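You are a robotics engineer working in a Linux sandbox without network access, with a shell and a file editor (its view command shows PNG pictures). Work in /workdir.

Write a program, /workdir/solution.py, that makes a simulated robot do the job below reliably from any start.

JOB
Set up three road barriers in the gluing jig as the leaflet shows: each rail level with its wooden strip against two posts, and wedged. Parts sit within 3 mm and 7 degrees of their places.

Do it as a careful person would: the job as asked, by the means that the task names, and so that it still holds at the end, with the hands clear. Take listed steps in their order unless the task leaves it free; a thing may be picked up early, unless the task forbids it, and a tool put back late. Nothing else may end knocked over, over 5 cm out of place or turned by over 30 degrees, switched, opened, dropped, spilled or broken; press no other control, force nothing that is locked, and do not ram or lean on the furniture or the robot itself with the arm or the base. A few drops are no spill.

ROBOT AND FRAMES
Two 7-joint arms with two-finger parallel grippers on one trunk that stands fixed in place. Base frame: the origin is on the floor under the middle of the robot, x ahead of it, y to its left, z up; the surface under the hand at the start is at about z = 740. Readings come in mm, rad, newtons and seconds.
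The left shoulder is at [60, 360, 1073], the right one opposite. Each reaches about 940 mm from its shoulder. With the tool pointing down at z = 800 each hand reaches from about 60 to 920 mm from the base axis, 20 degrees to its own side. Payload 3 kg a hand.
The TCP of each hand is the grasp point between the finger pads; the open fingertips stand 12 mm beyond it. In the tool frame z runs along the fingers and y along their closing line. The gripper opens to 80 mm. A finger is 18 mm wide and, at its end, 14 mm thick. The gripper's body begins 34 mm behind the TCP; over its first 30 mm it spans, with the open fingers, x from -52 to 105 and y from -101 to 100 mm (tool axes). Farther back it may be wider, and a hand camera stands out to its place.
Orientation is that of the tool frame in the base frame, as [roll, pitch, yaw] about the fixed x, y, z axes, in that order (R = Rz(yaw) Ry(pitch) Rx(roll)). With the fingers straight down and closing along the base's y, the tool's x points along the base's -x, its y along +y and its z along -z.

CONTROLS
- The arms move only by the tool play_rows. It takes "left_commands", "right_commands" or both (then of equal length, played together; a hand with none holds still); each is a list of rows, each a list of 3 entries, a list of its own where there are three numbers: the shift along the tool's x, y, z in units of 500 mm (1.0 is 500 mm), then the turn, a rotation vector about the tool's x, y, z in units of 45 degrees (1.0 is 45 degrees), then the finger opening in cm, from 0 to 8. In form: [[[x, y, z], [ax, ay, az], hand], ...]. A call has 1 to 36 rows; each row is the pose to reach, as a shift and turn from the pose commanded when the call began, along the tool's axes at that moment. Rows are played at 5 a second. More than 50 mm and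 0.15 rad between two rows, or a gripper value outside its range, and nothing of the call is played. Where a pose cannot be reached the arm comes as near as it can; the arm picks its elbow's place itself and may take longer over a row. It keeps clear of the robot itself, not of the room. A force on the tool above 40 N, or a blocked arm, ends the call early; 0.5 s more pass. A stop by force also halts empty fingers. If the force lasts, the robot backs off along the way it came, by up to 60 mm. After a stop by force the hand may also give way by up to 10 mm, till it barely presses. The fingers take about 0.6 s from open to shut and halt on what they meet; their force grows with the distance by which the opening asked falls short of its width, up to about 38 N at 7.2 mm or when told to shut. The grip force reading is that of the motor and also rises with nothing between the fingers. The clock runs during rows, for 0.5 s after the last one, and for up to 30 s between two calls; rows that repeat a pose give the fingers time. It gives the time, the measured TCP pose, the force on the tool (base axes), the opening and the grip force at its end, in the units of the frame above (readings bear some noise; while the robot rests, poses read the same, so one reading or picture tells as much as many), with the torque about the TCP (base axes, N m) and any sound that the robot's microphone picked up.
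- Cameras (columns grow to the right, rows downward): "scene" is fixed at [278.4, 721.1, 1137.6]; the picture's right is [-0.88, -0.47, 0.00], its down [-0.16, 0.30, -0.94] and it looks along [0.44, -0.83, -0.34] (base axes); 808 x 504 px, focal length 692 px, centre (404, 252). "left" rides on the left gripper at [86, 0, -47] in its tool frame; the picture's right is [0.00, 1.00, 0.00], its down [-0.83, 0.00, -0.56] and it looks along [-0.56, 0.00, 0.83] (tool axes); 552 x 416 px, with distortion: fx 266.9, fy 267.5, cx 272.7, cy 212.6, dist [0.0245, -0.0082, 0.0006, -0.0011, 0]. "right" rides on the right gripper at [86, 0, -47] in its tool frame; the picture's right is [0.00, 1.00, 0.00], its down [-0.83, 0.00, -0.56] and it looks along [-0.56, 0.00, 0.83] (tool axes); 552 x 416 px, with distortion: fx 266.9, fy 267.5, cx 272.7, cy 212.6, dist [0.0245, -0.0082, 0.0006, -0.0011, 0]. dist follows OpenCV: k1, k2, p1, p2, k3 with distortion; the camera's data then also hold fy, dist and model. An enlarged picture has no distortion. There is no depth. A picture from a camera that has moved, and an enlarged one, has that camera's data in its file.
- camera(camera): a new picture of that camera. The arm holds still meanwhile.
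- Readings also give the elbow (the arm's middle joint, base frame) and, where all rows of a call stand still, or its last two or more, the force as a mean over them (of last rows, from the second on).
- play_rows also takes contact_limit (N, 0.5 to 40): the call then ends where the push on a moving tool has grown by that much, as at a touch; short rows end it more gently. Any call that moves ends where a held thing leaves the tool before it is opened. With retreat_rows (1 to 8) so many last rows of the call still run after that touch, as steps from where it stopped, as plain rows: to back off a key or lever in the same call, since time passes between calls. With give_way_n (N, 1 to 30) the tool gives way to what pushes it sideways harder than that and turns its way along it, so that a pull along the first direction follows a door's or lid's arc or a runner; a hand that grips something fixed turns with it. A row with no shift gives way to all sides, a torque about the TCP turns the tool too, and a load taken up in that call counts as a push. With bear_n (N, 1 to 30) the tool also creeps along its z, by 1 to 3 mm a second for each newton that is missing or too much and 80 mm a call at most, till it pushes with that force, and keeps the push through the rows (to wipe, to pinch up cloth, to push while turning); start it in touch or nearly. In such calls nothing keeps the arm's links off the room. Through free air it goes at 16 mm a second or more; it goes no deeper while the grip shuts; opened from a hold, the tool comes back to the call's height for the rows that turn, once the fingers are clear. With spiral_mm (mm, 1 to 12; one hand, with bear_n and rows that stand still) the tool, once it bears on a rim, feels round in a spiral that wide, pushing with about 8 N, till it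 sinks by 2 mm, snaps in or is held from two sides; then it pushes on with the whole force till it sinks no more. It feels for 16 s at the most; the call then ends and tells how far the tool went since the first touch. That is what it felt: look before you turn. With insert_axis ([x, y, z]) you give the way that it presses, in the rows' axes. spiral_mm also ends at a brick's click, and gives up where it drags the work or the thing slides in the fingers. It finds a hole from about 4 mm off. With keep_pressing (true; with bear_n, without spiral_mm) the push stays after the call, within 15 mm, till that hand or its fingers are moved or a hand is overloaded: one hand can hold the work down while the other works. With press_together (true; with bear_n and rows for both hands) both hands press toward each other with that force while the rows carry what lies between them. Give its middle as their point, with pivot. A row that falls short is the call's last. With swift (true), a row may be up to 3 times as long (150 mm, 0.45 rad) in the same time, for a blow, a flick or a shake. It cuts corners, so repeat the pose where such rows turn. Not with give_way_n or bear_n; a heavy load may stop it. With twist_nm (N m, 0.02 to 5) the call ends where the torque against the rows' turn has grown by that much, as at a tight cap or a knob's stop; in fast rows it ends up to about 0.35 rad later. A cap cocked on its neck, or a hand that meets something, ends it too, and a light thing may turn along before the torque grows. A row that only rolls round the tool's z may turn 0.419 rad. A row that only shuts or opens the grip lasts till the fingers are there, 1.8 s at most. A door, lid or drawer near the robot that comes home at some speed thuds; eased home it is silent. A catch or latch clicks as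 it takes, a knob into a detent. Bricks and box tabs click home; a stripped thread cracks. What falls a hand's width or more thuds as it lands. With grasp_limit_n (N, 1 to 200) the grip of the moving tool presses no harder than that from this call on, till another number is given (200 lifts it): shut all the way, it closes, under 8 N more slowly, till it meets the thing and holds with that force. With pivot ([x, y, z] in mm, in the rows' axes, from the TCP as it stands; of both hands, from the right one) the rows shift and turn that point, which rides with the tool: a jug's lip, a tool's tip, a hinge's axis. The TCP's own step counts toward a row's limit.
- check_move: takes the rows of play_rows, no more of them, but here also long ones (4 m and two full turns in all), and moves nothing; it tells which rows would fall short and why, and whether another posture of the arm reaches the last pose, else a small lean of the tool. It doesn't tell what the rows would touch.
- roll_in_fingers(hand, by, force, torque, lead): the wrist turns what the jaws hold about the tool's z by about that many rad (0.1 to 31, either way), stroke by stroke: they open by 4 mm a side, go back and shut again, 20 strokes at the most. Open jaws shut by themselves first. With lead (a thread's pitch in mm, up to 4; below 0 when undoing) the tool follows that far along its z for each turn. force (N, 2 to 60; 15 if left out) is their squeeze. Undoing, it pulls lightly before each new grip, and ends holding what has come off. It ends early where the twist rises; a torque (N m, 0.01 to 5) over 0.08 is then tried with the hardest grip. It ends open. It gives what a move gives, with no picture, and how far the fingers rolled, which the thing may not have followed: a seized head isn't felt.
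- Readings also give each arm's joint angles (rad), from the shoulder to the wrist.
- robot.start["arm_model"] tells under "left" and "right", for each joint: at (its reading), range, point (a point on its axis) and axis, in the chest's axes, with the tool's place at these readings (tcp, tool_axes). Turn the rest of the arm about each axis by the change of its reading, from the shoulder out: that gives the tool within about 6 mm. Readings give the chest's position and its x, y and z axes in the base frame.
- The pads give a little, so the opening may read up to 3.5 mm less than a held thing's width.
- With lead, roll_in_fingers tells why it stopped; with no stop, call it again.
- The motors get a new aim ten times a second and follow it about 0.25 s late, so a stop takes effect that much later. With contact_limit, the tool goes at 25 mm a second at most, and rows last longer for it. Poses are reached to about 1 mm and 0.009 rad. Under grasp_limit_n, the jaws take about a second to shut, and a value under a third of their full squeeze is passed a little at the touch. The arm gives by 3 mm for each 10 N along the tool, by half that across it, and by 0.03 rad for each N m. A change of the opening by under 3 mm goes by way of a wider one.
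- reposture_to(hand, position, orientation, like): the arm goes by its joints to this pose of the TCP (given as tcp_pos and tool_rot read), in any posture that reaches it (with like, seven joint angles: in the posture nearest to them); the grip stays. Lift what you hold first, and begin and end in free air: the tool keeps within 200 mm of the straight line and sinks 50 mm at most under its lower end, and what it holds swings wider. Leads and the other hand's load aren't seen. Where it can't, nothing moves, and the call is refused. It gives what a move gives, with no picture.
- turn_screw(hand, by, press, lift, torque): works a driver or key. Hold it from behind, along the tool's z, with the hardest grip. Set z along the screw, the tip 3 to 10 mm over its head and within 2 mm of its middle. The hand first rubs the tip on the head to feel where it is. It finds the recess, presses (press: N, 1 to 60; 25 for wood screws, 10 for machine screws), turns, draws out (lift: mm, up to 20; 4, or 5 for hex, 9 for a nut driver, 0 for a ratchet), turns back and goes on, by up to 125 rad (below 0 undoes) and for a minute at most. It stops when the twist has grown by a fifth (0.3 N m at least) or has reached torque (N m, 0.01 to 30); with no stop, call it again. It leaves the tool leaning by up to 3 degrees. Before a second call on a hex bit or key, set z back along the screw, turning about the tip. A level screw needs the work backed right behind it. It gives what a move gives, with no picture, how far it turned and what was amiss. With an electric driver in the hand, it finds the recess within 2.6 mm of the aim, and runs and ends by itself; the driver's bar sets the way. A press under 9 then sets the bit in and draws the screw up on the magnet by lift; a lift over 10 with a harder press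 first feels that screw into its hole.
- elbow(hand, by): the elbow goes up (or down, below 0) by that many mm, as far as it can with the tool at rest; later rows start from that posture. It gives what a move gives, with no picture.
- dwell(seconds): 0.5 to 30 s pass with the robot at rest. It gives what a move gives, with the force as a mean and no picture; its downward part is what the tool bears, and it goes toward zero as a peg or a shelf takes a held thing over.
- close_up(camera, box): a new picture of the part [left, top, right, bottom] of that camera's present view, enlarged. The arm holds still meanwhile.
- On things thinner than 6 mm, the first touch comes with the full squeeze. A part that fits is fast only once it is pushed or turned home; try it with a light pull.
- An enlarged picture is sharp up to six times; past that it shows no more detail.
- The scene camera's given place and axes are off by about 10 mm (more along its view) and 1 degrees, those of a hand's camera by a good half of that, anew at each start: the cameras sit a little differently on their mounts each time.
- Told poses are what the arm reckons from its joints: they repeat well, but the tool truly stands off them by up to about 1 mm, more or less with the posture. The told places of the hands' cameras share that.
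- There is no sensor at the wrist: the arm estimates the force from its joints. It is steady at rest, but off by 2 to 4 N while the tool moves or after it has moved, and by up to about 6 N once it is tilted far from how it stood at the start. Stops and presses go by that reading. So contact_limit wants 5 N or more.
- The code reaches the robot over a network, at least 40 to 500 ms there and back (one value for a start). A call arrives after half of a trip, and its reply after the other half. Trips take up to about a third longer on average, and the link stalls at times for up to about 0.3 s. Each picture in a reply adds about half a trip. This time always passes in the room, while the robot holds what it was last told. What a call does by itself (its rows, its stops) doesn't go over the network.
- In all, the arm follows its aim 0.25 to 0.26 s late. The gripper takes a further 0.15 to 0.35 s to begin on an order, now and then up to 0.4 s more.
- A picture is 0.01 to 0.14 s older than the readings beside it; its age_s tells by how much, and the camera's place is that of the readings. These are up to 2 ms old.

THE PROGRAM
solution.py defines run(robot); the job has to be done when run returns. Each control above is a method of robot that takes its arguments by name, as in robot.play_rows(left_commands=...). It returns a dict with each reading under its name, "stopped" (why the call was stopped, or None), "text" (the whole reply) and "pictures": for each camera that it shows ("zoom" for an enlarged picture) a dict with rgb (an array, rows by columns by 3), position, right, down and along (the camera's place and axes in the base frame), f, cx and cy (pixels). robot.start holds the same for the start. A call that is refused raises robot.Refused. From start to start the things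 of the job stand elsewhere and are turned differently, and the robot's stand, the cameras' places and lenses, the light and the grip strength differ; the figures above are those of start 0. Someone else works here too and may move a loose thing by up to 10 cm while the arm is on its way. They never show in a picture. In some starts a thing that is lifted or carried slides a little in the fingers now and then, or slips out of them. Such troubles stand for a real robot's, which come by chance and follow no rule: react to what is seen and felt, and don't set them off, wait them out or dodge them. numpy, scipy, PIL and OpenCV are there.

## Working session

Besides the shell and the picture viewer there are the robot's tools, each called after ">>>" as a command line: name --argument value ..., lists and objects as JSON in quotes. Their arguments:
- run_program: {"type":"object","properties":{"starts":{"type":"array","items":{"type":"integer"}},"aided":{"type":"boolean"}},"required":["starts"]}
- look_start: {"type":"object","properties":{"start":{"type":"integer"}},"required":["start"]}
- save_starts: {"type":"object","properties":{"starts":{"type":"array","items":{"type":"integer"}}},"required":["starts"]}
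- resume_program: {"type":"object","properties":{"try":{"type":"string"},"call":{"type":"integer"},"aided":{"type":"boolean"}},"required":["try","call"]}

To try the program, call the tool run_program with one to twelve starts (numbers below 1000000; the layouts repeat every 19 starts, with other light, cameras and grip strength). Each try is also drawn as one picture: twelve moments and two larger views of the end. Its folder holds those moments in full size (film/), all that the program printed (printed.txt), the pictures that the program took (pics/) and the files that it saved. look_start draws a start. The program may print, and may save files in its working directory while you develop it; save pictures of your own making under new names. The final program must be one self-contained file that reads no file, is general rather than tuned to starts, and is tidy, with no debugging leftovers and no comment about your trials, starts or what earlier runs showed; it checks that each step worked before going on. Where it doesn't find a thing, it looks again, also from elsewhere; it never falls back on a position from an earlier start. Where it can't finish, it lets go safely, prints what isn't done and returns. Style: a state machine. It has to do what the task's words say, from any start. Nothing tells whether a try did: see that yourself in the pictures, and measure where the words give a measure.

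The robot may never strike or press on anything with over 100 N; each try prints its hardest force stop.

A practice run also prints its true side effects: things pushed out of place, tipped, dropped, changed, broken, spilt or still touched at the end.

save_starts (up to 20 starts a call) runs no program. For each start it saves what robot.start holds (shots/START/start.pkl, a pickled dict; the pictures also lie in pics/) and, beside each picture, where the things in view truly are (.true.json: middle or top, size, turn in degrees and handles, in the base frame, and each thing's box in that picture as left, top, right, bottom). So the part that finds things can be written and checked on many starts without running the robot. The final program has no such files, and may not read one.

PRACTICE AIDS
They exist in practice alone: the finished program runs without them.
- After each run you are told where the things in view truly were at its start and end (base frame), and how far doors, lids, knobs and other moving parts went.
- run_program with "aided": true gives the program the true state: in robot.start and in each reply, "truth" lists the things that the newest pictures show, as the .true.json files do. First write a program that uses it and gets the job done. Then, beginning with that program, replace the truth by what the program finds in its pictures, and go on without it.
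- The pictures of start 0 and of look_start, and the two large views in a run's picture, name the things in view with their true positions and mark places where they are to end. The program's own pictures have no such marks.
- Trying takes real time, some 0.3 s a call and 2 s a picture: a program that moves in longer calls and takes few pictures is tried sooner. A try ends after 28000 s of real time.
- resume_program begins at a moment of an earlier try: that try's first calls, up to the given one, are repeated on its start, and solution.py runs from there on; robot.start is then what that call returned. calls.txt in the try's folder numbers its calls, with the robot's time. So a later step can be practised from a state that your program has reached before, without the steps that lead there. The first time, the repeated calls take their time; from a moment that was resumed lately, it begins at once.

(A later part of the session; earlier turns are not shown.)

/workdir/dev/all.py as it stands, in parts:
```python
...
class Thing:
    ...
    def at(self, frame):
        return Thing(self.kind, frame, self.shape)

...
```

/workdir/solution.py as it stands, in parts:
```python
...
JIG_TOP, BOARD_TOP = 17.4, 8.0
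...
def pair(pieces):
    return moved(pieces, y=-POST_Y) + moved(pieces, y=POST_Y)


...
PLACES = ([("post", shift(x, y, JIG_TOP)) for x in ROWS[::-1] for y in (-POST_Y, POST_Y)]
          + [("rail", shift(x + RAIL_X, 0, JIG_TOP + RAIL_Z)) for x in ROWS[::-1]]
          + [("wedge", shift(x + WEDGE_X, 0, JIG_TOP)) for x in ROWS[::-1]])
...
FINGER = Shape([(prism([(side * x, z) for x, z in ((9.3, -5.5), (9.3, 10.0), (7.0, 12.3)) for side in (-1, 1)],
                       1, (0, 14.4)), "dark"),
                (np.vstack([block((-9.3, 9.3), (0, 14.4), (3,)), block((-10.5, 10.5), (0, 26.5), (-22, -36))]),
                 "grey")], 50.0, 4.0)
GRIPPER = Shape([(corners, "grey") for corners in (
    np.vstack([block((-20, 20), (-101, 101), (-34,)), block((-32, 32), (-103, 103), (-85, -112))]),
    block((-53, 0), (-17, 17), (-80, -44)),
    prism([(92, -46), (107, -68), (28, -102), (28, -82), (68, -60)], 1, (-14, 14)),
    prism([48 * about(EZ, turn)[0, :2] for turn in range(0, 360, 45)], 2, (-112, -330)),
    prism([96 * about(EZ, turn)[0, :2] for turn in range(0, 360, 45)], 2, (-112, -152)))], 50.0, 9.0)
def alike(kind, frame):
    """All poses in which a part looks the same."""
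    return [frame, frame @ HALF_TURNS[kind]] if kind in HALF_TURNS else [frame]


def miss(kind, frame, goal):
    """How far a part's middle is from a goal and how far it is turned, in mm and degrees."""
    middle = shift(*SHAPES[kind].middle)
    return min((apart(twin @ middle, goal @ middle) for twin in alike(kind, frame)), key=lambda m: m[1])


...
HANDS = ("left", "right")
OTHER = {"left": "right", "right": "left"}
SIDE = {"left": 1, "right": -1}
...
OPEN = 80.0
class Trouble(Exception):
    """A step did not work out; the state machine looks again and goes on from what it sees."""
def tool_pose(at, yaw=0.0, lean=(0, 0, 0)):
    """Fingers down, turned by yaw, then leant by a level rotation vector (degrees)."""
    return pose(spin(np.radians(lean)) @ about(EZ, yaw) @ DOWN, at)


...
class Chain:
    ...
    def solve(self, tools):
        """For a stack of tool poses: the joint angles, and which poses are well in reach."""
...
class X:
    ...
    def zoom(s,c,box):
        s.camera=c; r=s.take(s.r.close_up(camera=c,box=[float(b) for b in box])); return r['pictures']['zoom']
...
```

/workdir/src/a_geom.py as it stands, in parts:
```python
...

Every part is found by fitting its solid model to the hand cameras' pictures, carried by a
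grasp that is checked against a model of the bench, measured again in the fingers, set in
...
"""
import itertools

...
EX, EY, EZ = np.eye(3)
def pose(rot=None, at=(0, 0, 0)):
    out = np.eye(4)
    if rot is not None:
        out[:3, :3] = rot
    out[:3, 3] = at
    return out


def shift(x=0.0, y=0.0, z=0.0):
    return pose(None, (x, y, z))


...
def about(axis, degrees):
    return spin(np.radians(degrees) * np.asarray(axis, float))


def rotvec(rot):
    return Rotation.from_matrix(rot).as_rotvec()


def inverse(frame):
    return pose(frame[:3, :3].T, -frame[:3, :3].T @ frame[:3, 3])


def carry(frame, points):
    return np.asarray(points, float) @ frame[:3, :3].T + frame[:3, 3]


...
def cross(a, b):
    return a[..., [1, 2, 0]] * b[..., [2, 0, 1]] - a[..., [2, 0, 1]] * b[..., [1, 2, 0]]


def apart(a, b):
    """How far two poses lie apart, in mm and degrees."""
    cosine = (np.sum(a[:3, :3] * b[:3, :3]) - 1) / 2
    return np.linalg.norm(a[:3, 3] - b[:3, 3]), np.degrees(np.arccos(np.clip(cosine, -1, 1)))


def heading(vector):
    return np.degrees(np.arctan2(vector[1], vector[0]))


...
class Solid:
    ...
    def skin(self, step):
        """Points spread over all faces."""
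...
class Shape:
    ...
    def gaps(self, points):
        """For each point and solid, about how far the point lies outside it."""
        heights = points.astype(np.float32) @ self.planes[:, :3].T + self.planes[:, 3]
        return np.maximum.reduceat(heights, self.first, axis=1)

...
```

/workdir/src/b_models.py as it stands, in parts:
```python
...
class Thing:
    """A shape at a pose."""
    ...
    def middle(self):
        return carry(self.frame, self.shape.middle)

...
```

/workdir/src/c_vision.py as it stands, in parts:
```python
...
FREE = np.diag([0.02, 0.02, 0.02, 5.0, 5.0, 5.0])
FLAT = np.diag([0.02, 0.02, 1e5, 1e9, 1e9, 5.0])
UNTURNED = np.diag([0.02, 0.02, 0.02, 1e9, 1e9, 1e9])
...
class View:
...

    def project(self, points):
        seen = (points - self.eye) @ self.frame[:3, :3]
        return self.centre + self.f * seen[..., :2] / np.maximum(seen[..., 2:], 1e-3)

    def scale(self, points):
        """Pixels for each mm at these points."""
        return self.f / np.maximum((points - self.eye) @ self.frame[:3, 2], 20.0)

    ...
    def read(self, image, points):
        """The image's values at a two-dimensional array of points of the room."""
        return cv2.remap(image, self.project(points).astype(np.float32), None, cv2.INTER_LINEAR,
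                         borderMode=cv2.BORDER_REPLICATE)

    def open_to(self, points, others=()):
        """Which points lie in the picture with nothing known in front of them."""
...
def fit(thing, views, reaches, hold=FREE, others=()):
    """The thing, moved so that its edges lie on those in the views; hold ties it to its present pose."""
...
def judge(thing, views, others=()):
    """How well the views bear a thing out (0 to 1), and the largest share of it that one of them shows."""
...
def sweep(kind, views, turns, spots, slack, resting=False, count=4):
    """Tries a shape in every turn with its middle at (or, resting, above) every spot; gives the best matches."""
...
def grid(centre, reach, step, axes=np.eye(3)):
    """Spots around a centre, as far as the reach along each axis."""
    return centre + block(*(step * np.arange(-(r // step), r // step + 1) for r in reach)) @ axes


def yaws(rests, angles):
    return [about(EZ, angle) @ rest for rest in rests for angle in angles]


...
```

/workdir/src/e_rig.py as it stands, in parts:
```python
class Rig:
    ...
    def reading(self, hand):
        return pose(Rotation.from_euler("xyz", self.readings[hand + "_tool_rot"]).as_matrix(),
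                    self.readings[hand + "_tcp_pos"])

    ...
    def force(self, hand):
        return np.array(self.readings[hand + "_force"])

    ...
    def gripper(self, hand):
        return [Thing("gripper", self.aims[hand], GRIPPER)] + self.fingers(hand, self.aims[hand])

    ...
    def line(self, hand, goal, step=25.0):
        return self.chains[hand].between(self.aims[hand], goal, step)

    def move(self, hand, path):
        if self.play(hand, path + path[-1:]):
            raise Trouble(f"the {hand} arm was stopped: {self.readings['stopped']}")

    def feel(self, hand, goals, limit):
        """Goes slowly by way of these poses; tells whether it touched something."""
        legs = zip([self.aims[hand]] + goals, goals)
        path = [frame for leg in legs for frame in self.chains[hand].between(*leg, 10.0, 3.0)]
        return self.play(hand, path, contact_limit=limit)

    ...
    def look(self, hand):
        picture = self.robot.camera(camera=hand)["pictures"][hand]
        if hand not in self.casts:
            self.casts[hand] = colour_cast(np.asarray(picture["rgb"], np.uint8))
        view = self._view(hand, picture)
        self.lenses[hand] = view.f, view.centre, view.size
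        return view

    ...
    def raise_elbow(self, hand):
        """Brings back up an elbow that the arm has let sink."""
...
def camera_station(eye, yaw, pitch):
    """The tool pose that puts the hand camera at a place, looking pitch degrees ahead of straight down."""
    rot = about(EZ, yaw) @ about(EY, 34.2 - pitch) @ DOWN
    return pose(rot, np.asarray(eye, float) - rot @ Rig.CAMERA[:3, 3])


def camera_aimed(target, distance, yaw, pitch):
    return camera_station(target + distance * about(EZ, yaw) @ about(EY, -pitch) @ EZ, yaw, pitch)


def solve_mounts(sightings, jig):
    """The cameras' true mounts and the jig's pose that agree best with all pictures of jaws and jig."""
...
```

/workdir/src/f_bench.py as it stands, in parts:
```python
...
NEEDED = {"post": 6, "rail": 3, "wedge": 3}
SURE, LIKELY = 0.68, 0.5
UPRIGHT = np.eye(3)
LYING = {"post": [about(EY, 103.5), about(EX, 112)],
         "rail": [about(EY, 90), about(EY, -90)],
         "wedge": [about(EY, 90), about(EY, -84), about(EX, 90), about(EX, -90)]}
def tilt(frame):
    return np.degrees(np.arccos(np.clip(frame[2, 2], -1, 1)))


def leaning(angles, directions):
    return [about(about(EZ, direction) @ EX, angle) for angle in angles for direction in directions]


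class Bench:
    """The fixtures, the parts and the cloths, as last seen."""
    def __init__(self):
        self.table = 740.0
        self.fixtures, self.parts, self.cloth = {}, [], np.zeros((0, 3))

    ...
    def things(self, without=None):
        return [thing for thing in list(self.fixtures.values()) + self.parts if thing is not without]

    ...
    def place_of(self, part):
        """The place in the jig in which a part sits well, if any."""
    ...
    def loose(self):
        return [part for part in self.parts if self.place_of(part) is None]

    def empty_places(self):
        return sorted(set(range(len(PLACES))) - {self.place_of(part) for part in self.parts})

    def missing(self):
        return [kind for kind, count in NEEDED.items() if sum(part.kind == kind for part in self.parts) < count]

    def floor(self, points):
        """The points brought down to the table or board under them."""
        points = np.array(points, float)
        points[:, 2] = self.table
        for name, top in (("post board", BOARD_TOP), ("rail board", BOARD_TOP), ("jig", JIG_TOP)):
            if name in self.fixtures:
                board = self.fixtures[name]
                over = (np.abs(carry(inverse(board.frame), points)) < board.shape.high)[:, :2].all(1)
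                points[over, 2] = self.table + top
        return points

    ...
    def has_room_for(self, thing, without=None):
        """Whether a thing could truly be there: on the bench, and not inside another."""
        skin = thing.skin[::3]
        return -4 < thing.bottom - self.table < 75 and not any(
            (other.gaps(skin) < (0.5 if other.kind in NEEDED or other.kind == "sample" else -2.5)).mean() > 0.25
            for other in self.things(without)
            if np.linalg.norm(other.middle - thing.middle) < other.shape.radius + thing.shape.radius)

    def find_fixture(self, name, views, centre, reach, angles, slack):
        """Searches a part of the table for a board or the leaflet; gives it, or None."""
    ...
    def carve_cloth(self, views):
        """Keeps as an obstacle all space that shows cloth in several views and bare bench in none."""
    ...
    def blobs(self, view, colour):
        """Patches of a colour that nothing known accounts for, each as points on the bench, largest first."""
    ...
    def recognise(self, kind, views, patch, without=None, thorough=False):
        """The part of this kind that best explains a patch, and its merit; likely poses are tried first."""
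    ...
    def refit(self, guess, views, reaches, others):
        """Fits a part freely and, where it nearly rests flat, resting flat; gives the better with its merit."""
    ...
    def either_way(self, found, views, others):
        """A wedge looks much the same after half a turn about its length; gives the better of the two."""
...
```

```bash
cd /workdir && export OMP_NUM_THREADS=1 && cat > src/g_plan.py <<'E'
# ---------------------------------------------------------------- grips and plans

PAD_MIDDLE, FINGERTIP = 3.5, 12.2
HOVER, CARRY_HEIGHT = 65.0, 82.0

# frame: the tool in the part's frame; firm: good enough to set the part into the jig.
Grip = namedtuple("Grip", "frame width cost firm")
# goal: the part's next pose; place: its place in the jig, or None on the table; taker: the other hand's grip.
Plan = namedtuple("Plan", "cost part hand grip opening goal place taker")


def grips(closing, approach, pad, tilts, width, cost, firm):
    """Grips with the pads' middle at a point of the part, tilted about the closing line."""
    found = []
    for angle, y in itertools.product(tilts, (closing, -closing)):
        z = about(closing, angle) @ approach
        frame = pose(np.array([cross(y, z), y, z]).T, np.array(pad) - PAD_MIDDLE * z)
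        found.append(Grip(frame, width, cost, firm))
    return found


def post_grips():
    tilts = [0] + [side * angle for angle in (10, 20, 30, 45, 60, 75, 90, 105) for side in (-1, 1)]
    found = [grips(EX, -EZ, (0, 0, z), tilts, 22.5, cost, True) for z, cost in ((26, 1), (30, 0), (35, 4), (39, 12))]
    found += [grips(EY, -EZ, (x, 0, z), tilts, 11.3, 15, False) for x in (-10, 10) for z in (24, 32)]
    found += [grips(axis, -EZ, side * 6 * cross(axis, EZ) + 3 * EZ, range(-180, 180, 15), 39.0, 20, False)
              for axis in (EX, EY) for side in (-1, 1)]
    return sum(found, [])


def wedge_grips():
    found = [grips(EY, -EZ, (x, 0, z), range(-30, 31, 10), 24.0, cost, True)
             for x, z, cost in ((-7, 45, 0), (-7, 49, 1), (-7, 53, 8))]
    for z, cost in ((46, 2), (36, 2), (24, 6), (10, 10)):
        found.append(grips(EY, -EZ, (-4.2 - z / 19, 0, z), range(-180, 180, 10), 24.0, cost, False))
        found += [grips(EY, -EZ, (side * 5.5 - 4.2 - z / 19, 0, z), range(-180, 180, 10), 24.0, cost + 4, False)
                  for side in (-1, 1)]
        found.append(grips(about(EY, -3) @ EX, about(EY, -3) @ -EZ, (-4.2 - z / 19, 0, z),
                           range(-180, 180, 15), 9.0 + z / 9.5, cost + 12, False))
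    return sum(found, [])


def rail_grips():
    """Across the thickness to set it in; by the fingertips across the width to lift it where it lies flat."""
    found = [grips(EX, -up * EZ, (0, side * y, up * z), range(-30, 31, 10), 6.6, cost, True)
             for y in (0, 22, 34, 45) for side in {y > 0 and -1 or 1, 1} for up in (-1, 1)
             for z, cost in ((1.5, 0), (6.5, 8))]
    for y, side, roll, (depth, cost) in itertools.product((-75, -55, -38, -20, 20, 38, 55, 75), (-1, 1),
                                                          range(-12, 13, 6), ((1.5, 10), (4.0, 4), (7.0, 0))):
        closing, approach = about(EY, roll) @ EZ, side * about(EY, roll) @ EX
        pad = (-1.3, y, 0) + (depth + PAD_MIDDLE - FINGERTIP) * approach
        found.append(grips(closing, approach, pad, [0], 21.0, cost + abs(roll) / 3 + abs(y) / 8, False))
    # The camera should see the rail's nearer end.
    return [grip._replace(cost=grip.cost + 12 * (grip.frame[1, 3] * grip.frame[1, 0] < 25)) for grip in sum(found, [])]


GRIPS = {"post": post_grips(), "rail": rail_grips(), "wedge": wedge_grips()}


def backed(tool, distance=HOVER):
    return tool @ shift(z=-distance)


def meeting_pose(hand, lean, height):
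    """Where a hand holds a rail out for the other one."""
    return tool_pose((470, 35 * SIDE[hand], height), -90 * SIDE[hand], (0, lean, 0))


class Space:
    """Everything that one hand must keep clear of, as points."""

    def __init__(self, bench, chain, without=None, extra=()):
        points = np.vstack([thing.skin for thing in bench.things(without) + list(extra)])
        slack = np.r_[np.zeros(len(points)), np.full(len(bench.cloth), 8.0)]
        points = np.vstack([points, bench.cloth])
        order = np.argsort(points[:, 2])
        self.points, self.slack = points[order], slack[order]
        self.heights, self.table, self.chain = self.points[:, 2].copy(), bench.table, chain
        self.tree = cKDTree(np.vstack([self.points[::7], [(0, 0, 0)]]))

    def gap(self, thing):
        """The room around a thing, up to 20 mm."""
        corners = carry(thing.frame, thing.shape.corners)
        low, high = corners.min(0) - 20, corners.max(0) + 20
        first = np.searchsorted(self.heights, low[2])
        x, y = self.points[first:, :2].T
        near = first + np.flatnonzero((x > low[0]) & (x < high[0]) & (y > low[1]) & (y < high[1]))
        gap = min(20.0, corners[:, 2].min() - self.table)
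        return min(gap, (thing.gaps(self.points[near]) + self.slack[near]).min()) if len(near) else gap

    def finger_gap(self, tool, opening):
        return min(self.gap(Thing("finger", tool @ pose(about(EZ, turn)) @ shift(y=opening / 2), FINGER))
                   for turn in (0, 180))

    def body_gap(self, tool):
        return self.gap(Thing("gripper", tool, GRIPPER))

    def strain(self, tools):
        """For each tool pose, how awkward it is for the arm; infinite where it is out of reach."""
        tools = np.asarray(tools).reshape(-1, 4, 4)
        strain, down = np.full(len(tools), np.inf), tools[:, 2, 2] < -0.35
        if down.any():
            joints, reached = self.chain.solve(tools[down])
            forearm = self.chain.forearm(joints)
            reached &= np.minimum(self.tree.query(forearm, distance_upper_bound=80)[0],
                                  forearm[..., 2] - self.table).min(1) > 70
            strain[down] = np.where(reached, 30 * np.maximum(0.95 - joints[:, 3], 0) + 0.6 * joints[:, 6] ** 2
                                    + 6 * np.arccos(np.clip(-tools[down, 2, 2], -1, 1)), np.inf)
        return strain

    def crowding(self, tool, width, spares):
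        """How tight it is around the gripper at a pose (infinite if it won't go), and the best opening."""
        body = self.body_gap(tool)
        options = [(np.inf, width)]
        for spare in spares if body > 1.5 else ():
            gap = self.finger_gap(tool, width + 2 * spare)
            if gap > 0.25:
                options.append((1.5 * max(10 - body, 0) + 4 * max(3 - gap, 0) + max(5 - spare, 0), width + 2 * spare))
                if gap > 3:
                    break
        return min(options)

    def route(self, start, goal, opening, load=None):
        """A list of poses from start to goal that is in reach and clear; load is a thing in the tool's frame."""
        def room(tool):
            gap = min(self.body_gap(tool), self.finger_gap(tool, opening))
            return min(gap, self.gap(load.at(tool @ load.frame))) if load else gap

        wanted, best = min(11.0, room(start) - 1, room(goal) - 1), (min(1.0, room(start) - 1), None)
        for rise, inward in ((None, 0), (0, 0), (60, 0), (60, 1), (150, 0), (150, 1), (-100, 1)):
            stops = [start, goal]
            if rise is not None:
                height = np.clip(max(start[2, 3], goal[2, 3]) + rise, self.table + 100, self.table + 340)
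                stops[1:1] = [shift(inward * (520 - end[0, 3]), 0, height - end[2, 3]) @ end for end in stops]
            path = [tool for leg in zip(stops, stops[1:]) for tool in self.chain.between(*leg, 28.0)]
            if np.isfinite(self.strain(path[min(2, len(path) - 1):])).all():
                gap = min(map(room, path))
                if gap >= wanted:
                    return path
                best = max(best, (gap, path), key=lambda pair: pair[0])
        if best[1] is None:
            raise Trouble("no clear way for the arm")
        return best[1]


class Planner:
    """Finds the ways in which one part can be taken and brought nearer to a place in the jig."""

    def __init__(self, rig, bench, part, parks):
        self.bench, self.part, self.grips = bench, part, GRIPS[part.kind]
        self.spaces = {hand: Space(bench, rig.chains[hand], part, [Thing("gripper", parks[OTHER[hand]], GRIPPER)])
                       for hand in HANDS}
        self.known = {}

    def holds(self, hand, frame, choices, taking):
        """The grips with which a hand can take (or leave) the part at a pose: (cost, grip, opening), best first."""
        if not choices:
            return []
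        space, tools = self.spaces[hand], frame @ np.array([grip.frame for grip in choices])
        strains = space.strain(np.concatenate([tools, backed(tools), shift(z=CARRY_HEIGHT) @ tools]))
        found = []
        for grip, tool, strain in zip(choices, tools, strains.reshape(3, -1).max(0)):
            if np.isfinite(strain):
                key = hand, taking, tool.tobytes()
                if key not in self.known:
                    self.known[key] = space.crowding(tool, grip.width, (7, 4, 2.2) if taking else (3.2, 1.8))
                crowding, opening = self.known[key]
                failed = sum(sum(apart(tool, tried)) < 12 for tried in self.bench.failed_grasps) if taking else 0
                if np.isfinite(crowding):
                    found.append((grip.cost / 2 + strain + crowding + 12 * failed, grip, opening))
        return sorted(found, key=lambda option: option[0])

    def direct(self, place, frame=None):
        """One hand takes the part and sets it in."""
        frame, plans = self.part.frame if frame is None else frame, []
        for hand in HANDS:
            takes = self.holds(hand, frame, [grip for grip in self.grips if grip.firm], True)
            for goal in alike(self.part.kind, self.bench.goal(place)):
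                leaves = {id(grip): cost for cost, grip, _ in self.holds(hand, goal, [t[1] for t in takes], False)}
                plans += [Plan(cost + leaves[id(grip)], self.part, hand, grip, opening, goal, place, None)
                          for cost, grip, opening in takes if id(grip) in leaves]
        return cheapest(plans)

    def handed_over(self, place, frame=None):
        """One hand lifts a flat rail by its edges; the other takes it by its faces and sets it in."""
        if self.part.kind != "rail":
            return None
        frame, plans = self.part.frame if frame is None else frame, []
        for hand in HANDS:
            takes = self.holds(hand, frame, [grip for grip in self.grips if not grip.firm], True)
            for goal in alike("rail", self.bench.goal(place)) if takes else ():
                for more, taker, _ in self.holds(OTHER[hand], goal, [g for g in self.grips if g.firm], False)[:12]:
                    plans += itertools.islice(
                        (Plan(30 + cost + more, self.part, hand, grip, opening, goal, place, taker)
                         for cost, grip, opening in takes if self.meeting(hand, grip.frame, taker) is not None), 1)
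        return cheapest(plans)

    def meeting(self, hand, hold, taker):
        """The pose in which a hand can offer the rail for the other hand's grip, or None."""
        between = inverse(hold) @ taker.frame
        if between[0, 3] > -68 or between[0, 0] > 0 or GRIPPER.gaps(carry(between, GRIPPER.skin)).min(1).min() < 4:
            return None
        for height, lean in itertools.product((115, 160), (45, -45)):
            tool = meeting_pose(hand, lean, self.bench.table + height)
            needs = ((hand, tool), (OTHER[hand], tool @ between), (OTHER[hand], tool @ between @ shift(60, 0, -45)))
            if all(np.isfinite(self.spaces[who].strain(frame)[0]) and self.spaces[who].body_gap(frame) > 12
                   for who, frame in needs):
                return tool
        return None

    def table_spots(self):
        """Bare spots of the table that both hands reach, the handiest first."""
        spots = self.bench.floor(grid(np.array([500.0, 20, 0]), (120, 240, 0), 30.0))
        room = self.spaces["left"].tree.query(spots)[0]
        order = np.argsort(np.linalg.norm(spots[:, :2] - (520, 20), axis=1) + 4 * np.maximum(85 - room, 0))
        return [spots[k] for k in order if spots[k, 2] == self.bench.table and room[k] > 40]

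    def table_poses(self, turns):
        spots, poses = self.table_spots(), []
        for spot, turn in itertools.product(spots[:1] + spots[7:22:7], turns):
            thing = self.part.at(pose(turn, spot - turn @ self.part.shape.middle))
            thing = thing.at(shift(z=self.bench.table - thing.bottom) @ thing.frame)
            if self.spaces["left"].tree.query(thing.skin[::5])[0].min() > 22:
                poses.append(thing.frame)
        return poses

    def resting_turns(self):
        """Ways to leave the part on the table, the most useful first."""
        rests = [[UPRIGHT], LYING[self.part.kind]]
        if self.part.kind == "post":
            rests[1:1] = [leaning([angle], range(0, 360, 90)) for angle in (15, 30)]
        if self.part.kind == "rail":
            rests.reverse()
        return [yaws(turns, (0, 180, 30, -30, 150, -150, 60, -60, 120, -120, 90, -90)) for turns in rests]

    def onto_table(self, takes, rounds, useful=lambda frame: True):
        """The best way to put the part on the table with one of these grips; takes are by hand."""
        for turns in rounds:
            plans = []
            for rank, goal in enumerate(self.table_poses(turns)):
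                if plans and rank % len(turns) == 0:
                    break
                for hand, options in takes.items():
                    leaves = {id(grip): cost
                              for cost, grip, _ in self.holds(hand, goal, [t[1] for t in options], False)}
                    plans += [Plan(35 + cost + leaves[id(grip)], self.part, hand, grip, opening, goal, None, None)
                              for cost, grip, opening in options if id(grip) in leaves]
            plans = {id(plan.goal): plan for plan in sorted(plans, key=lambda plan: -plan.cost)}.values()
            for plan in sorted(plans, key=lambda plan: plan.cost)[:6]:
                if useful(plan.goal):
                    return plan
        return None

    def all_takes(self):
        most = 10 if tilt(self.part.frame) < 25 else 200
        return {hand: self.holds(hand, self.part.frame, self.grips, True)[:most] for hand in HANDS}

    def relayed(self, place):
        """The part goes onto the table first, to be stood up or to be taken again by the other hand."""
        def useful(frame):
            if self.part.kind != "rail" and tilt(frame) > 5:
                return tilt(frame) < tilt(self.part.frame) - 25
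            return bool(self.direct(place, frame) or self.handed_over(place, frame))

        return self.onto_table(self.all_takes(), self.resting_turns(), useful)

    def set_aside(self):
        """The part goes to a bare spot of the table, in whatever way it can."""
        return self.onto_table(self.all_takes(), self.resting_turns())


def cheapest(plans):
    return min((plan for plan in plans if plan), key=lambda plan: plan.cost, default=None)


E
sed -i 's/^import itertools$/import itertools\nfrom collections import namedtuple/' src/a_geom.py
sed -i 's/self.fixtures, self.parts, self.cloth = {}, \[\], np.zeros((0, 3))/&\n        self.failed_grasps = []/' src/f_bench.py
cat > src/h_job.py <<'E'
# ---------------------------------------------------------------- the state machine

STEADY = np.diag([0.4, 0.4, 0.4, 3e4, 3e4, 3e4])
# The way into each place as (x, z) offsets in the jig's frame: two stops to look, then the last stretch.
WAYS_IN = {"post": [(0, 36), (0, 10), (0, -1.5)],
           "rail": [(-1.2, 40), (-1.2, 20), (-1.0, 12), (0, 6), (0, -1.5)],
           "wedge": [(-1.8, 44), (-1.2, 26), (-1.0, 14), (-0.4, -2.5)]}
MOST_TROUBLES, MOST_MOVES = 30, 70


class Job:
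    """Each state is a method that returns the next state."""

    def __init__(self, robot):
        self.rig, self.bench = Rig(robot), Bench()
        self.parks = {hand: camera_station((370, 390 * SIDE[hand], 1040), -50 * SIDE[hand], 44) for hand in HANDS}
        self.wide_views, self.calibrated = [], False
        self.plan = self.hand = self.load = self.last_seen = None
        self.fix, self.troubles, self.moves = np.eye(4), 0, 0

    def run(self):
        state = self.calibrate
        while state:
            try:
                state = state()
            except Trouble as trouble:
                print(f"Trouble in {state.__name__}: {trouble}")
                self.troubles += 1
                state = self.recover if self.troubles < MOST_TROUBLES else self.finish

    # ------------------------------------------------------------ moving

    def space(self, hand):
        return Space(self.bench, self.rig.chains[hand], None, self.rig.gripper(OTHER[hand]))

    def go(self, hand, goal):
        if max(apart(self.rig.aims[hand], goal)) > 1.5:
            load = self.load if hand == self.hand else None
            opening = max(self.rig.width(hand), self.rig.openings[hand])
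            self.rig.move(hand, self.space(hand).route(self.rig.aims[hand], goal, opening, load))

    def park(self, hand):
        if max(apart(self.rig.aims[hand], self.parks[hand])) > 5:
            self.go(hand, self.parks[hand])
            self.rig.raise_elbow(hand)

    def visit(self, hand, station):
        """Brings a hand to a place to look from, if it is in reach and clear."""
        self.park(OTHER[hand])
        space = self.space(hand)
        if not np.isfinite(space.strain(station)[0]) or space.body_gap(station) < 15:
            return False
        self.go(hand, station)
        return True

    def carried(self, tool):
        """The tool pose, raised till the held part clears everything on the bench."""
        return shift(z=self.bench.table + CARRY_HEIGHT - self.load.at(tool @ self.load.frame).bottom) @ tool

    def check_grip(self):
        if self.rig.width(self.hand) < 2.0:
            raise Trouble(f"the {self.load.kind} is no longer in the fingers")

    def let_go(self):
        """Opens the fingers a little, draws them off the part and opens them wide."""
        rig, hand = self.rig, self.hand
        width = rig.width(hand) + 1.5
        opening = self.space(hand).crowding(rig.aims[hand], width, (3.2, 1.8))[1]
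        rig.grip(hand, max(opening, width + 2.5))
        self.load = None
        if rig.feel(hand, [backed(rig.aims[hand], 30)], 12):
            raise Trouble("the open fingers caught on something")
        rig.move(hand, rig.line(hand, shift(z=35) @ rig.aims[hand]))
        rig.grip(hand, OPEN)

    # ------------------------------------------------------------ looking

    def register(self, view, others=()):
        """Corrects a view's pose by the jig that it shows; gives the correction, or None."""
        jig = self.bench.jig
        seen, merit = best_fit([jig], [view], (3, 1.5, 0.8), STEADY, self.bench.parts + list(others))
        if merit < 0.35:
            return None
        fix = jig.frame @ inverse(seen.frame)
        view.frame, view.tool = fix @ view.frame, fix @ view.tool
        view.blockers = [thing.at(fix @ thing.frame) for thing in view.blockers[:2]] + view.blockers[2:]
        return fix

    def recheck(self, hand, part):
        """Looks closely at a known part and updates it; forgets it if it is no longer there."""
        bench = self.bench
        view, others = self.rig.zoom(hand, part.box, 14), bench.things(part)
        if judge(part, [view], others)[1] < 0.3:
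            return True
        seen, merit = bench.refit(part, [view], (3, 1.5, 0.8), others)
        if merit < SURE:
            seen, merit = max((seen, merit), bench.recognise(part.kind, [view], part.skin, part), key=lambda p: p[1])
        if merit < LIKELY - 0.1:
            bench.parts.remove(part)
            return False
        views = (part.views[-2:] if miss(part.kind, seen.frame, part.frame)[0] < 4 else []) + [view]
        if len(views) > 1:
            both, merit = bench.either_way(bench.refit(seen, views, (1.5, 0.8), others), views, others)
            if merit > LIKELY - 0.1:
                seen = fit(both, [view], (1.5, 0.8), STEADY * np.diag([1, 1, 100, 100, 100, 1]), others)
        part.frame, part.views = seen.frame, views
        return True

    def scan(self, hand, thorough=False):
        """Checks the known parts under a hand's camera and makes out new ones."""
        bench, view = self.bench, self.rig.look(hand)
        for part in bench.loose():
            if view.scale(part.middle) > 0.6 and view.open_to(part.skin[::20]).mean() > 0.8:
                self.recheck(hand, part)
        for colour in ("blue", "red", "dark"):
            tried = []
            while len(tried) < 14:
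                patch = next((points for points in bench.blobs(view, colour)
                              if all(np.linalg.norm(points.mean(0) - old) > 8 for old in tried)), None)
                if patch is None:
                    break
                tried.append(patch.mean(0))
                length = np.linalg.norm(np.ptp(patch, axis=0))
                kinds = {"blue": ["rail"] * (length > 50).item(), "red": ["wedge"],
                         "dark": ["rail"] * (length > 90).item() + ["post"] * (length < 190).item()}[colour]
                self.make_out(hand, patch, [kind for kind in kinds if kind in bench.missing()], thorough)
        return view

    def make_out(self, hand, patch, kinds, thorough):
        if kinds:
            view = self.rig.zoom(hand, patch, 32)
            part, merit = max((self.bench.recognise(kind, [view], patch, None, thorough) for kind in kinds),
                              key=lambda pair: pair[1])
            if merit > LIKELY and judge(part, [view], self.bench.things())[1] > 0.5:
                part.views = [view]
                self.bench.parts.append(part)

    def measure_load(self, views):
        """Finds how the held part sits in the fingers; the first view is that of its own hand."""
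        tool, others = views[0].tool, self.bench.things()
        expected = self.load.at(tool @ self.load.frame)
        axes = np.kron(np.eye(2), tool[:3, :3])
        pinched = axes @ np.diag([0.02, 0.5, 0.02, 1000, 5, 1000]) @ axes.T
        seen, merit = best_fit([expected], views, (2.5, 1.2, 0.6), pinched, others)
        if merit < SURE:
            step = 2 if expected.kind == "rail" else 5
            turns = [about(tool[:3, 1], angle) @ expected.frame[:3, :3] for angle in range(-10 * step, 11 * step, step)]
            guesses = sweep(expected.kind, views, turns, grid(expected.middle, (20, 0, 20), 1.5, tool[:3, :3].T), 1.0)
            seen, merit = best_fit([seen] + guesses, views, (2, 1, 0.6), pinched, others)
        if merit < 0.3:
            raise Trouble(f"the {expected.kind} is not seen in the fingers")
        self.load, self.last_seen = seen.at(inverse(tool) @ seen.frame), seen.middle
        return seen

    def measure_at_jig(self, goal):
        """Measures the held part against the jig; gives its pose."""
        self.check_grip()
        rig, hand = self.rig, self.hand
        held = self.load.at(self.fix @ rig.aims[hand] @ self.load.frame)
        both = np.vstack([held.box, held.at(goal).box])
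        views = [rig.zoom(hand, both, 25)]
        fix = self.register(views[0], [held])
        if fix is None:
            self.calibrated = False
            raise Trouble("the jig is not where it was")
        self.fix = fix
        if held.kind == "rail":
            view = rig.zoom(OTHER[hand], both, 20)
            if self.register(view, [held]) is not None:
                views.append(view)
        return self.measure_load(views)

    # ------------------------------------------------------------ states

    def calibrate(self):
        """Finds the jig, and from it and the fingers how each camera sits on its mount."""
        rig, bench = self.rig, self.bench
        sightings, self.wide_views = [], []
        for hand in HANDS:
            rig.openings[hand] = OPEN
            self.park(hand)
            sightings += self.sight_jaws(hand)
        for ahead in (520, 420, 620):
            for hand in HANDS:
                self.go(hand, camera_station((ahead, 190 * SIDE[hand], bench.table + 350), 0, 26))
                self.wide_views.append(rig.look(hand))
            jig, merit = max((bench.find_fixture("jig", [view], (680, -40), (200, 260), range(-24, 25, 8), 7)
                              for view in self.wide_views[-2:]), key=lambda pair: pair[1])
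            seen = [self.sight_jig(hand, jig) for hand in HANDS]
            if any(seen):
                break
        else:
            raise Trouble("the jig is not in sight")
        sightings += sum(seen, [])
        jig = sightings[-1][1]
        bench.fixtures["jig"] = jig = jig.at(pose(about(EZ, heading(jig.frame[:, 0])),
                                                  (*jig.frame[:2, 3], bench.table)))
        for hand in HANDS:
            side = SIDE[hand]
            for yaw, pitch in ((-10, 42), (-45, 54), (-88, 36), (-60, 18)):
                if self.visit(hand, camera_aimed(jig.middle + (-40, 45 * side, 0), 300, yaw * side, pitch)):
                    sightings += self.sight_jig(hand, jig)
        if any(sum(view.hand == hand for view, _ in sightings) < 4 for hand in HANDS):
            raise Trouble("too few good pictures of the jig")
        rig.mounts, jig.frame = solve_mounts(sightings, jig)
        bench.table, self.calibrated = jig.frame[2, 3], True
        for view in self.wide_views:
            view.frame = view.told @ rig.mounts[view.hand]
        return self.find_fixtures

    def sight_jaws(self, hand):
        view = self.rig.look(hand)
        jaws = Thing("jaws", view.tool)
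        spots = grid(jaws.middle, (16, 16, 28), 2.0, view.frame[:3, :3].T)
        seen = fit(sweep("jaws", [view.without_blockers()], [view.tool[:3, :3]], spots, 1.5)[0], [view],
                   (2.5, 1.5, 1), UNTURNED)
        self.rig.mounts[hand] = inverse(view.told) @ jaws.frame @ inverse(seen.frame) @ view.frame
        views = [self.rig.zoom(hand, carry(jaws.frame, solid.corners), 7).without_blockers()
                 for solid in jaws.shape.solids[::2]]
        seen, merit = best_fit([jaws], views, (1.5, 1, 0.5))
        if merit < 0.3:
            self.rig.mounts[hand] = np.eye(4)
            raise Trouble(f"the {hand} camera does not show its fingers")
        self.wide_views.append(self.rig.look(hand))
        return [(view, seen) for view in views]

    def sight_jig(self, hand, jig):
        view = self.rig.zoom(hand, jig.box, 15)
        turns = yaws([jig.frame[:3, :3]], (-3, -1.5, 0, 1.5, 3))
        guesses = sweep("jig", [view], turns, grid(jig.middle, (24, 24, 6), 3.0), 2.5, False, 2)
        seen, merit = best_fit(guesses, [view], (4, 2.5, 1.5, 0.8), FREE, self.bench.parts)
        return [(view, seen)] if merit > 0.45 else []

    def find_fixtures(self):
        """Finds the two boards, the sample, the leaflet and the cloths."""
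        bench = self.bench
        for name, centre, reach in (("post board", (0, 300, 0), (120, 120)), ("rail board", (0, -300, 0), (120, 120)),
                                    ("leaflet", (300, 0, 0), (130, 220))):
            thing, merit = bench.find_fixture(name, self.wide_views[2:], carry(bench.jig.frame, centre), reach,
                                              range(-30, 31, 6), 6)
            if merit > 0.2:
                bench.fixtures[name] = thing
        if "rail board" in bench.fixtures:
            guess = Thing("sample", bench.fixtures["rail board"].frame @ shift(78, 0, BOARD_TOP))
            guesses = sweep("sample", self.wide_views[-1:], [guess.frame[:3, :3]], grid(guess.middle, (16, 30, 0), 2), 2)
            bench.fixtures["sample"] = best_fit([guess] + guesses, self.wide_views, (3, 1.5), FLAT)[0]
        bench.parts = []
        self.look_over_jig()
        return self.survey

    def stations(self, spots):
        """Places to look down from, given by their offsets from the jig."""
        for hand in HANDS:
            for x, y in spots:
                eye = self.bench.jig.frame[:3, 3] + (x, y * SIDE[hand], 330)
                yield hand, camera_station(eye, 0, 20)

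    def survey(self):
        """Looks over the bench, from more and more places, till every part is found."""
        rounds = [((-70, 370), (-200, 200)), ((-20, 170), (-250, 420), (-260, 0)),
                  ((20, 300), (-110, 40), (-120, 520), (-330, 220))]
        for number, spots in enumerate(rounds):
            for hand, station in self.stations(spots):
                if (number == 0 or self.bench.missing()) and self.visit(hand, station):
                    self.wide_views = self.wide_views[-15:] + [self.scan(hand, number == 2)]
        for name, thing in self.bench.fixtures.items():
            if name != "jig":
                thing.frame = fit(thing, self.wide_views, (3, 1.5), FLAT, self.bench.things(thing)).frame
        self.bench.carve_cloth(self.wide_views)
        return self.choose

    def search(self):
        """Looks for a lost part around where it was last seen."""
        spot = np.r_[self.last_seen[:2], self.bench.table]
        hands = sorted(HANDS, key=lambda hand: -SIDE[hand] * spot[1])
        for (yaw, pitch), hand in itertools.product(((0, 22), (-50, 30)), hands):
            if self.bench.missing() and self.visit(hand, camera_aimed(spot, 310, yaw * SIDE[hand], pitch)):
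                self.scan(hand, yaw != 0)
        return self.survey if self.bench.missing() else self.choose

    def choose(self):
        """Picks the next move, in the leaflet's order: posts, then rails, then wedges."""
        bench, empty = self.bench, self.bench.empty_places()
        self.moves += 1
        if not empty:
            return self.inspect
        if self.moves > MOST_MOVES:
            return self.finish
        place, kind = empty[0], PLACES[empty[0]][0]
        planners = [Planner(self.rig, bench, part, self.parks) for part in bench.loose()]
        fitting = [planner for planner in planners if planner.part.kind == kind]
        on_jig = [planner for planner in planners if bench.jig.gaps(planner.part.skin - 6 * EZ).min() < -2]
        self.plan = (self.best_plan([planner for planner in on_jig if planner in fitting], place)
                     or cheapest(planner.set_aside() for planner in on_jig)
                     or self.best_plan(fitting, place)
                     or self.make_room(planners, fitting))
        if self.plan is None:
            bench.parts = [part for part in bench.parts if bench.place_of(part) is not None]
            self.last_seen, self.troubles = None, self.troubles + MOST_TROUBLES // 4
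            raise Trouble(f"no {kind} can be brought to its place")
        return self.fetch

    def best_plan(self, planners, place):
        plan = cheapest(planner.direct(place) for planner in planners)
        for way, worth in ((Planner.handed_over, 40), (Planner.relayed, 55 if PLACES[place][0] != "rail" else 150)):
            for planner in sorted(planners, key=lambda planner: tilt(planner.part.frame)):
                just_moved = self.plan and np.linalg.norm(planner.part.frame[:3, 3] - self.plan.goal[:3, 3]) < 10
                if plan is None or plan.cost > worth and not just_moved:
                    plan = cheapest([plan, way(planner, place)])
        return plan

    def make_room(self, planners, wanted):
        """Moves a wanted part out of a tight spot, or else the part that stands nearest to one."""
        def crowd(planner):
            return min((other.part.gaps(planner.part.skin).min() for other in wanted), default=np.inf)

        plans = (planner.set_aside() for planner in sorted(planners, key=crowd) if crowd(planner) < 90)
        return next(filter(None, plans), None)

    def fetch(self):
        """Looks at the chosen part once more from above it, grips it and lifts it."""
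        rig, plan = self.rig, self.plan
        hand, part, grip = plan.hand, plan.part, plan.grip
        self.hand, self.last_seen, self.fix, planned = hand, part.middle, np.eye(4), part.frame
        self.park(OTHER[hand])
        self.go(hand, backed(part.frame @ grip.frame))
        if not self.recheck(hand, part):
            return self.search
        part.frame = min(alike(part.kind, part.frame), key=lambda twin: apart(twin, planned)[1])
        if max(miss(part.kind, part.frame, planned)) > 3.5:
            return self.choose
        tool = part.frame @ grip.frame
        self.bench.failed_grasps.append(tool)
        rig.grip(hand, plan.opening)
        by_the_tips = part.kind == "rail" and not grip.firm
        touched = rig.feel(hand, [backed(tool, 40), backed(tool, -3.0 * by_the_tips)], 6.5)
        if touched and (inverse(tool) @ rig.aims[hand])[2, 3] < -2.5:
            raise Trouble(f"the fingers met something above the {part.kind}")
        rig.grip(hand, 0)
        if not -4.5 < rig.width(hand) - grip.width < 2.5:
            raise Trouble(f"the fingers did not close on the {part.kind}")
        self.bench.parts.remove(part)
        self.load = part.at(inverse(rig.aims[hand]) @ part.frame)
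        self.load.frame[1, 3] = inverse(grip.frame)[1, 3]
        if rig.feel(hand, [shift(z=26) @ rig.aims[hand]], 12):
            raise Trouble(f"the {part.kind} did not come free")
        rig.move(hand, rig.line(hand, self.carried(rig.aims[hand])))
        self.check_grip()
        self.bench.failed_grasps.pop()
        return self.hand_over if plan.taker else self.set_down if plan.place is None else self.set_in

    def hand_over(self):
        """Holds the rail out; the other hand takes it by its faces."""
        rig, giver, taker, grip = self.rig, self.hand, OTHER[self.hand], self.plan.taker
        planner = Planner(rig, self.bench, self.load, self.parks)
        self.go(giver, planner.meeting(giver, self.plan.grip.frame, grip))
        views = []
        for hands in ([giver], [giver, taker]):
            self.check_grip()
            box = carry(rig.aims[giver], self.load.box)
            views = [rig.zoom(hand, box) for hand in hands]
            rail = self.measure_load(views)
            between = inverse(rig.aims[giver]) @ rail.frame @ grip.frame
            crowding = 5 - GRIPPER.gaps(carry(between, GRIPPER.skin)).min()
            if crowding > 22:
                raise Trouble("the rail has slid too far to be handed over")
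            tool = rail.frame @ shift(y=np.sign(grip.frame[1, 0]) * max(crowding, 0)) @ grip.frame
            if taker not in hands:
                self.go(taker, tool @ shift(60, 0, -45))
                rig.move(taker, rig.line(taker, tool @ shift(10, 0, -35)))
        rig.grip(taker, 24)
        if rig.feel(taker, [backed(tool, 28), tool], 8):
            raise Trouble("the taking hand met something")
        rig.grip(taker, 0)
        if not 2.0 < rig.width(taker) < 10:
            raise Trouble("the taking hand missed the rail")
        self.hand, self.load = taker, rail.at(inverse(tool) @ rail.frame)
        rig.grip(giver, 40)
        rig.move(giver, rig.line(giver, rig.aims[giver] @ shift(5, 0, -25)))
        rig.openings[giver] = OPEN
        rig.move(giver, rig.line(giver, rig.aims[giver] @ shift(110, 0, -30)))
        self.park(giver)
        return self.set_in

    def set_down(self):
        """Puts the held part on the table and looks how it has come to rest."""
        rig, hand, goal = self.rig, self.hand, self.plan.goal
        self.go(hand, self.carried(goal @ inverse(self.load.frame)))
        for height in (12, -2):
            self.check_grip()
            self.measure_load([rig.zoom(hand, carry(rig.aims[hand], self.load.box), 14)])
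            tool = goal @ inverse(self.load.frame)
            if rig.feel(hand, [shift(z=z) @ tool for z in (height + 12, height)], 5.5):
                break
        part = self.load.at(rig.aims[hand] @ self.load.frame)
        self.let_go()
        self.bench.parts.append(part)
        return self.choose if self.recheck(hand, part) else self.search

    def set_in(self):
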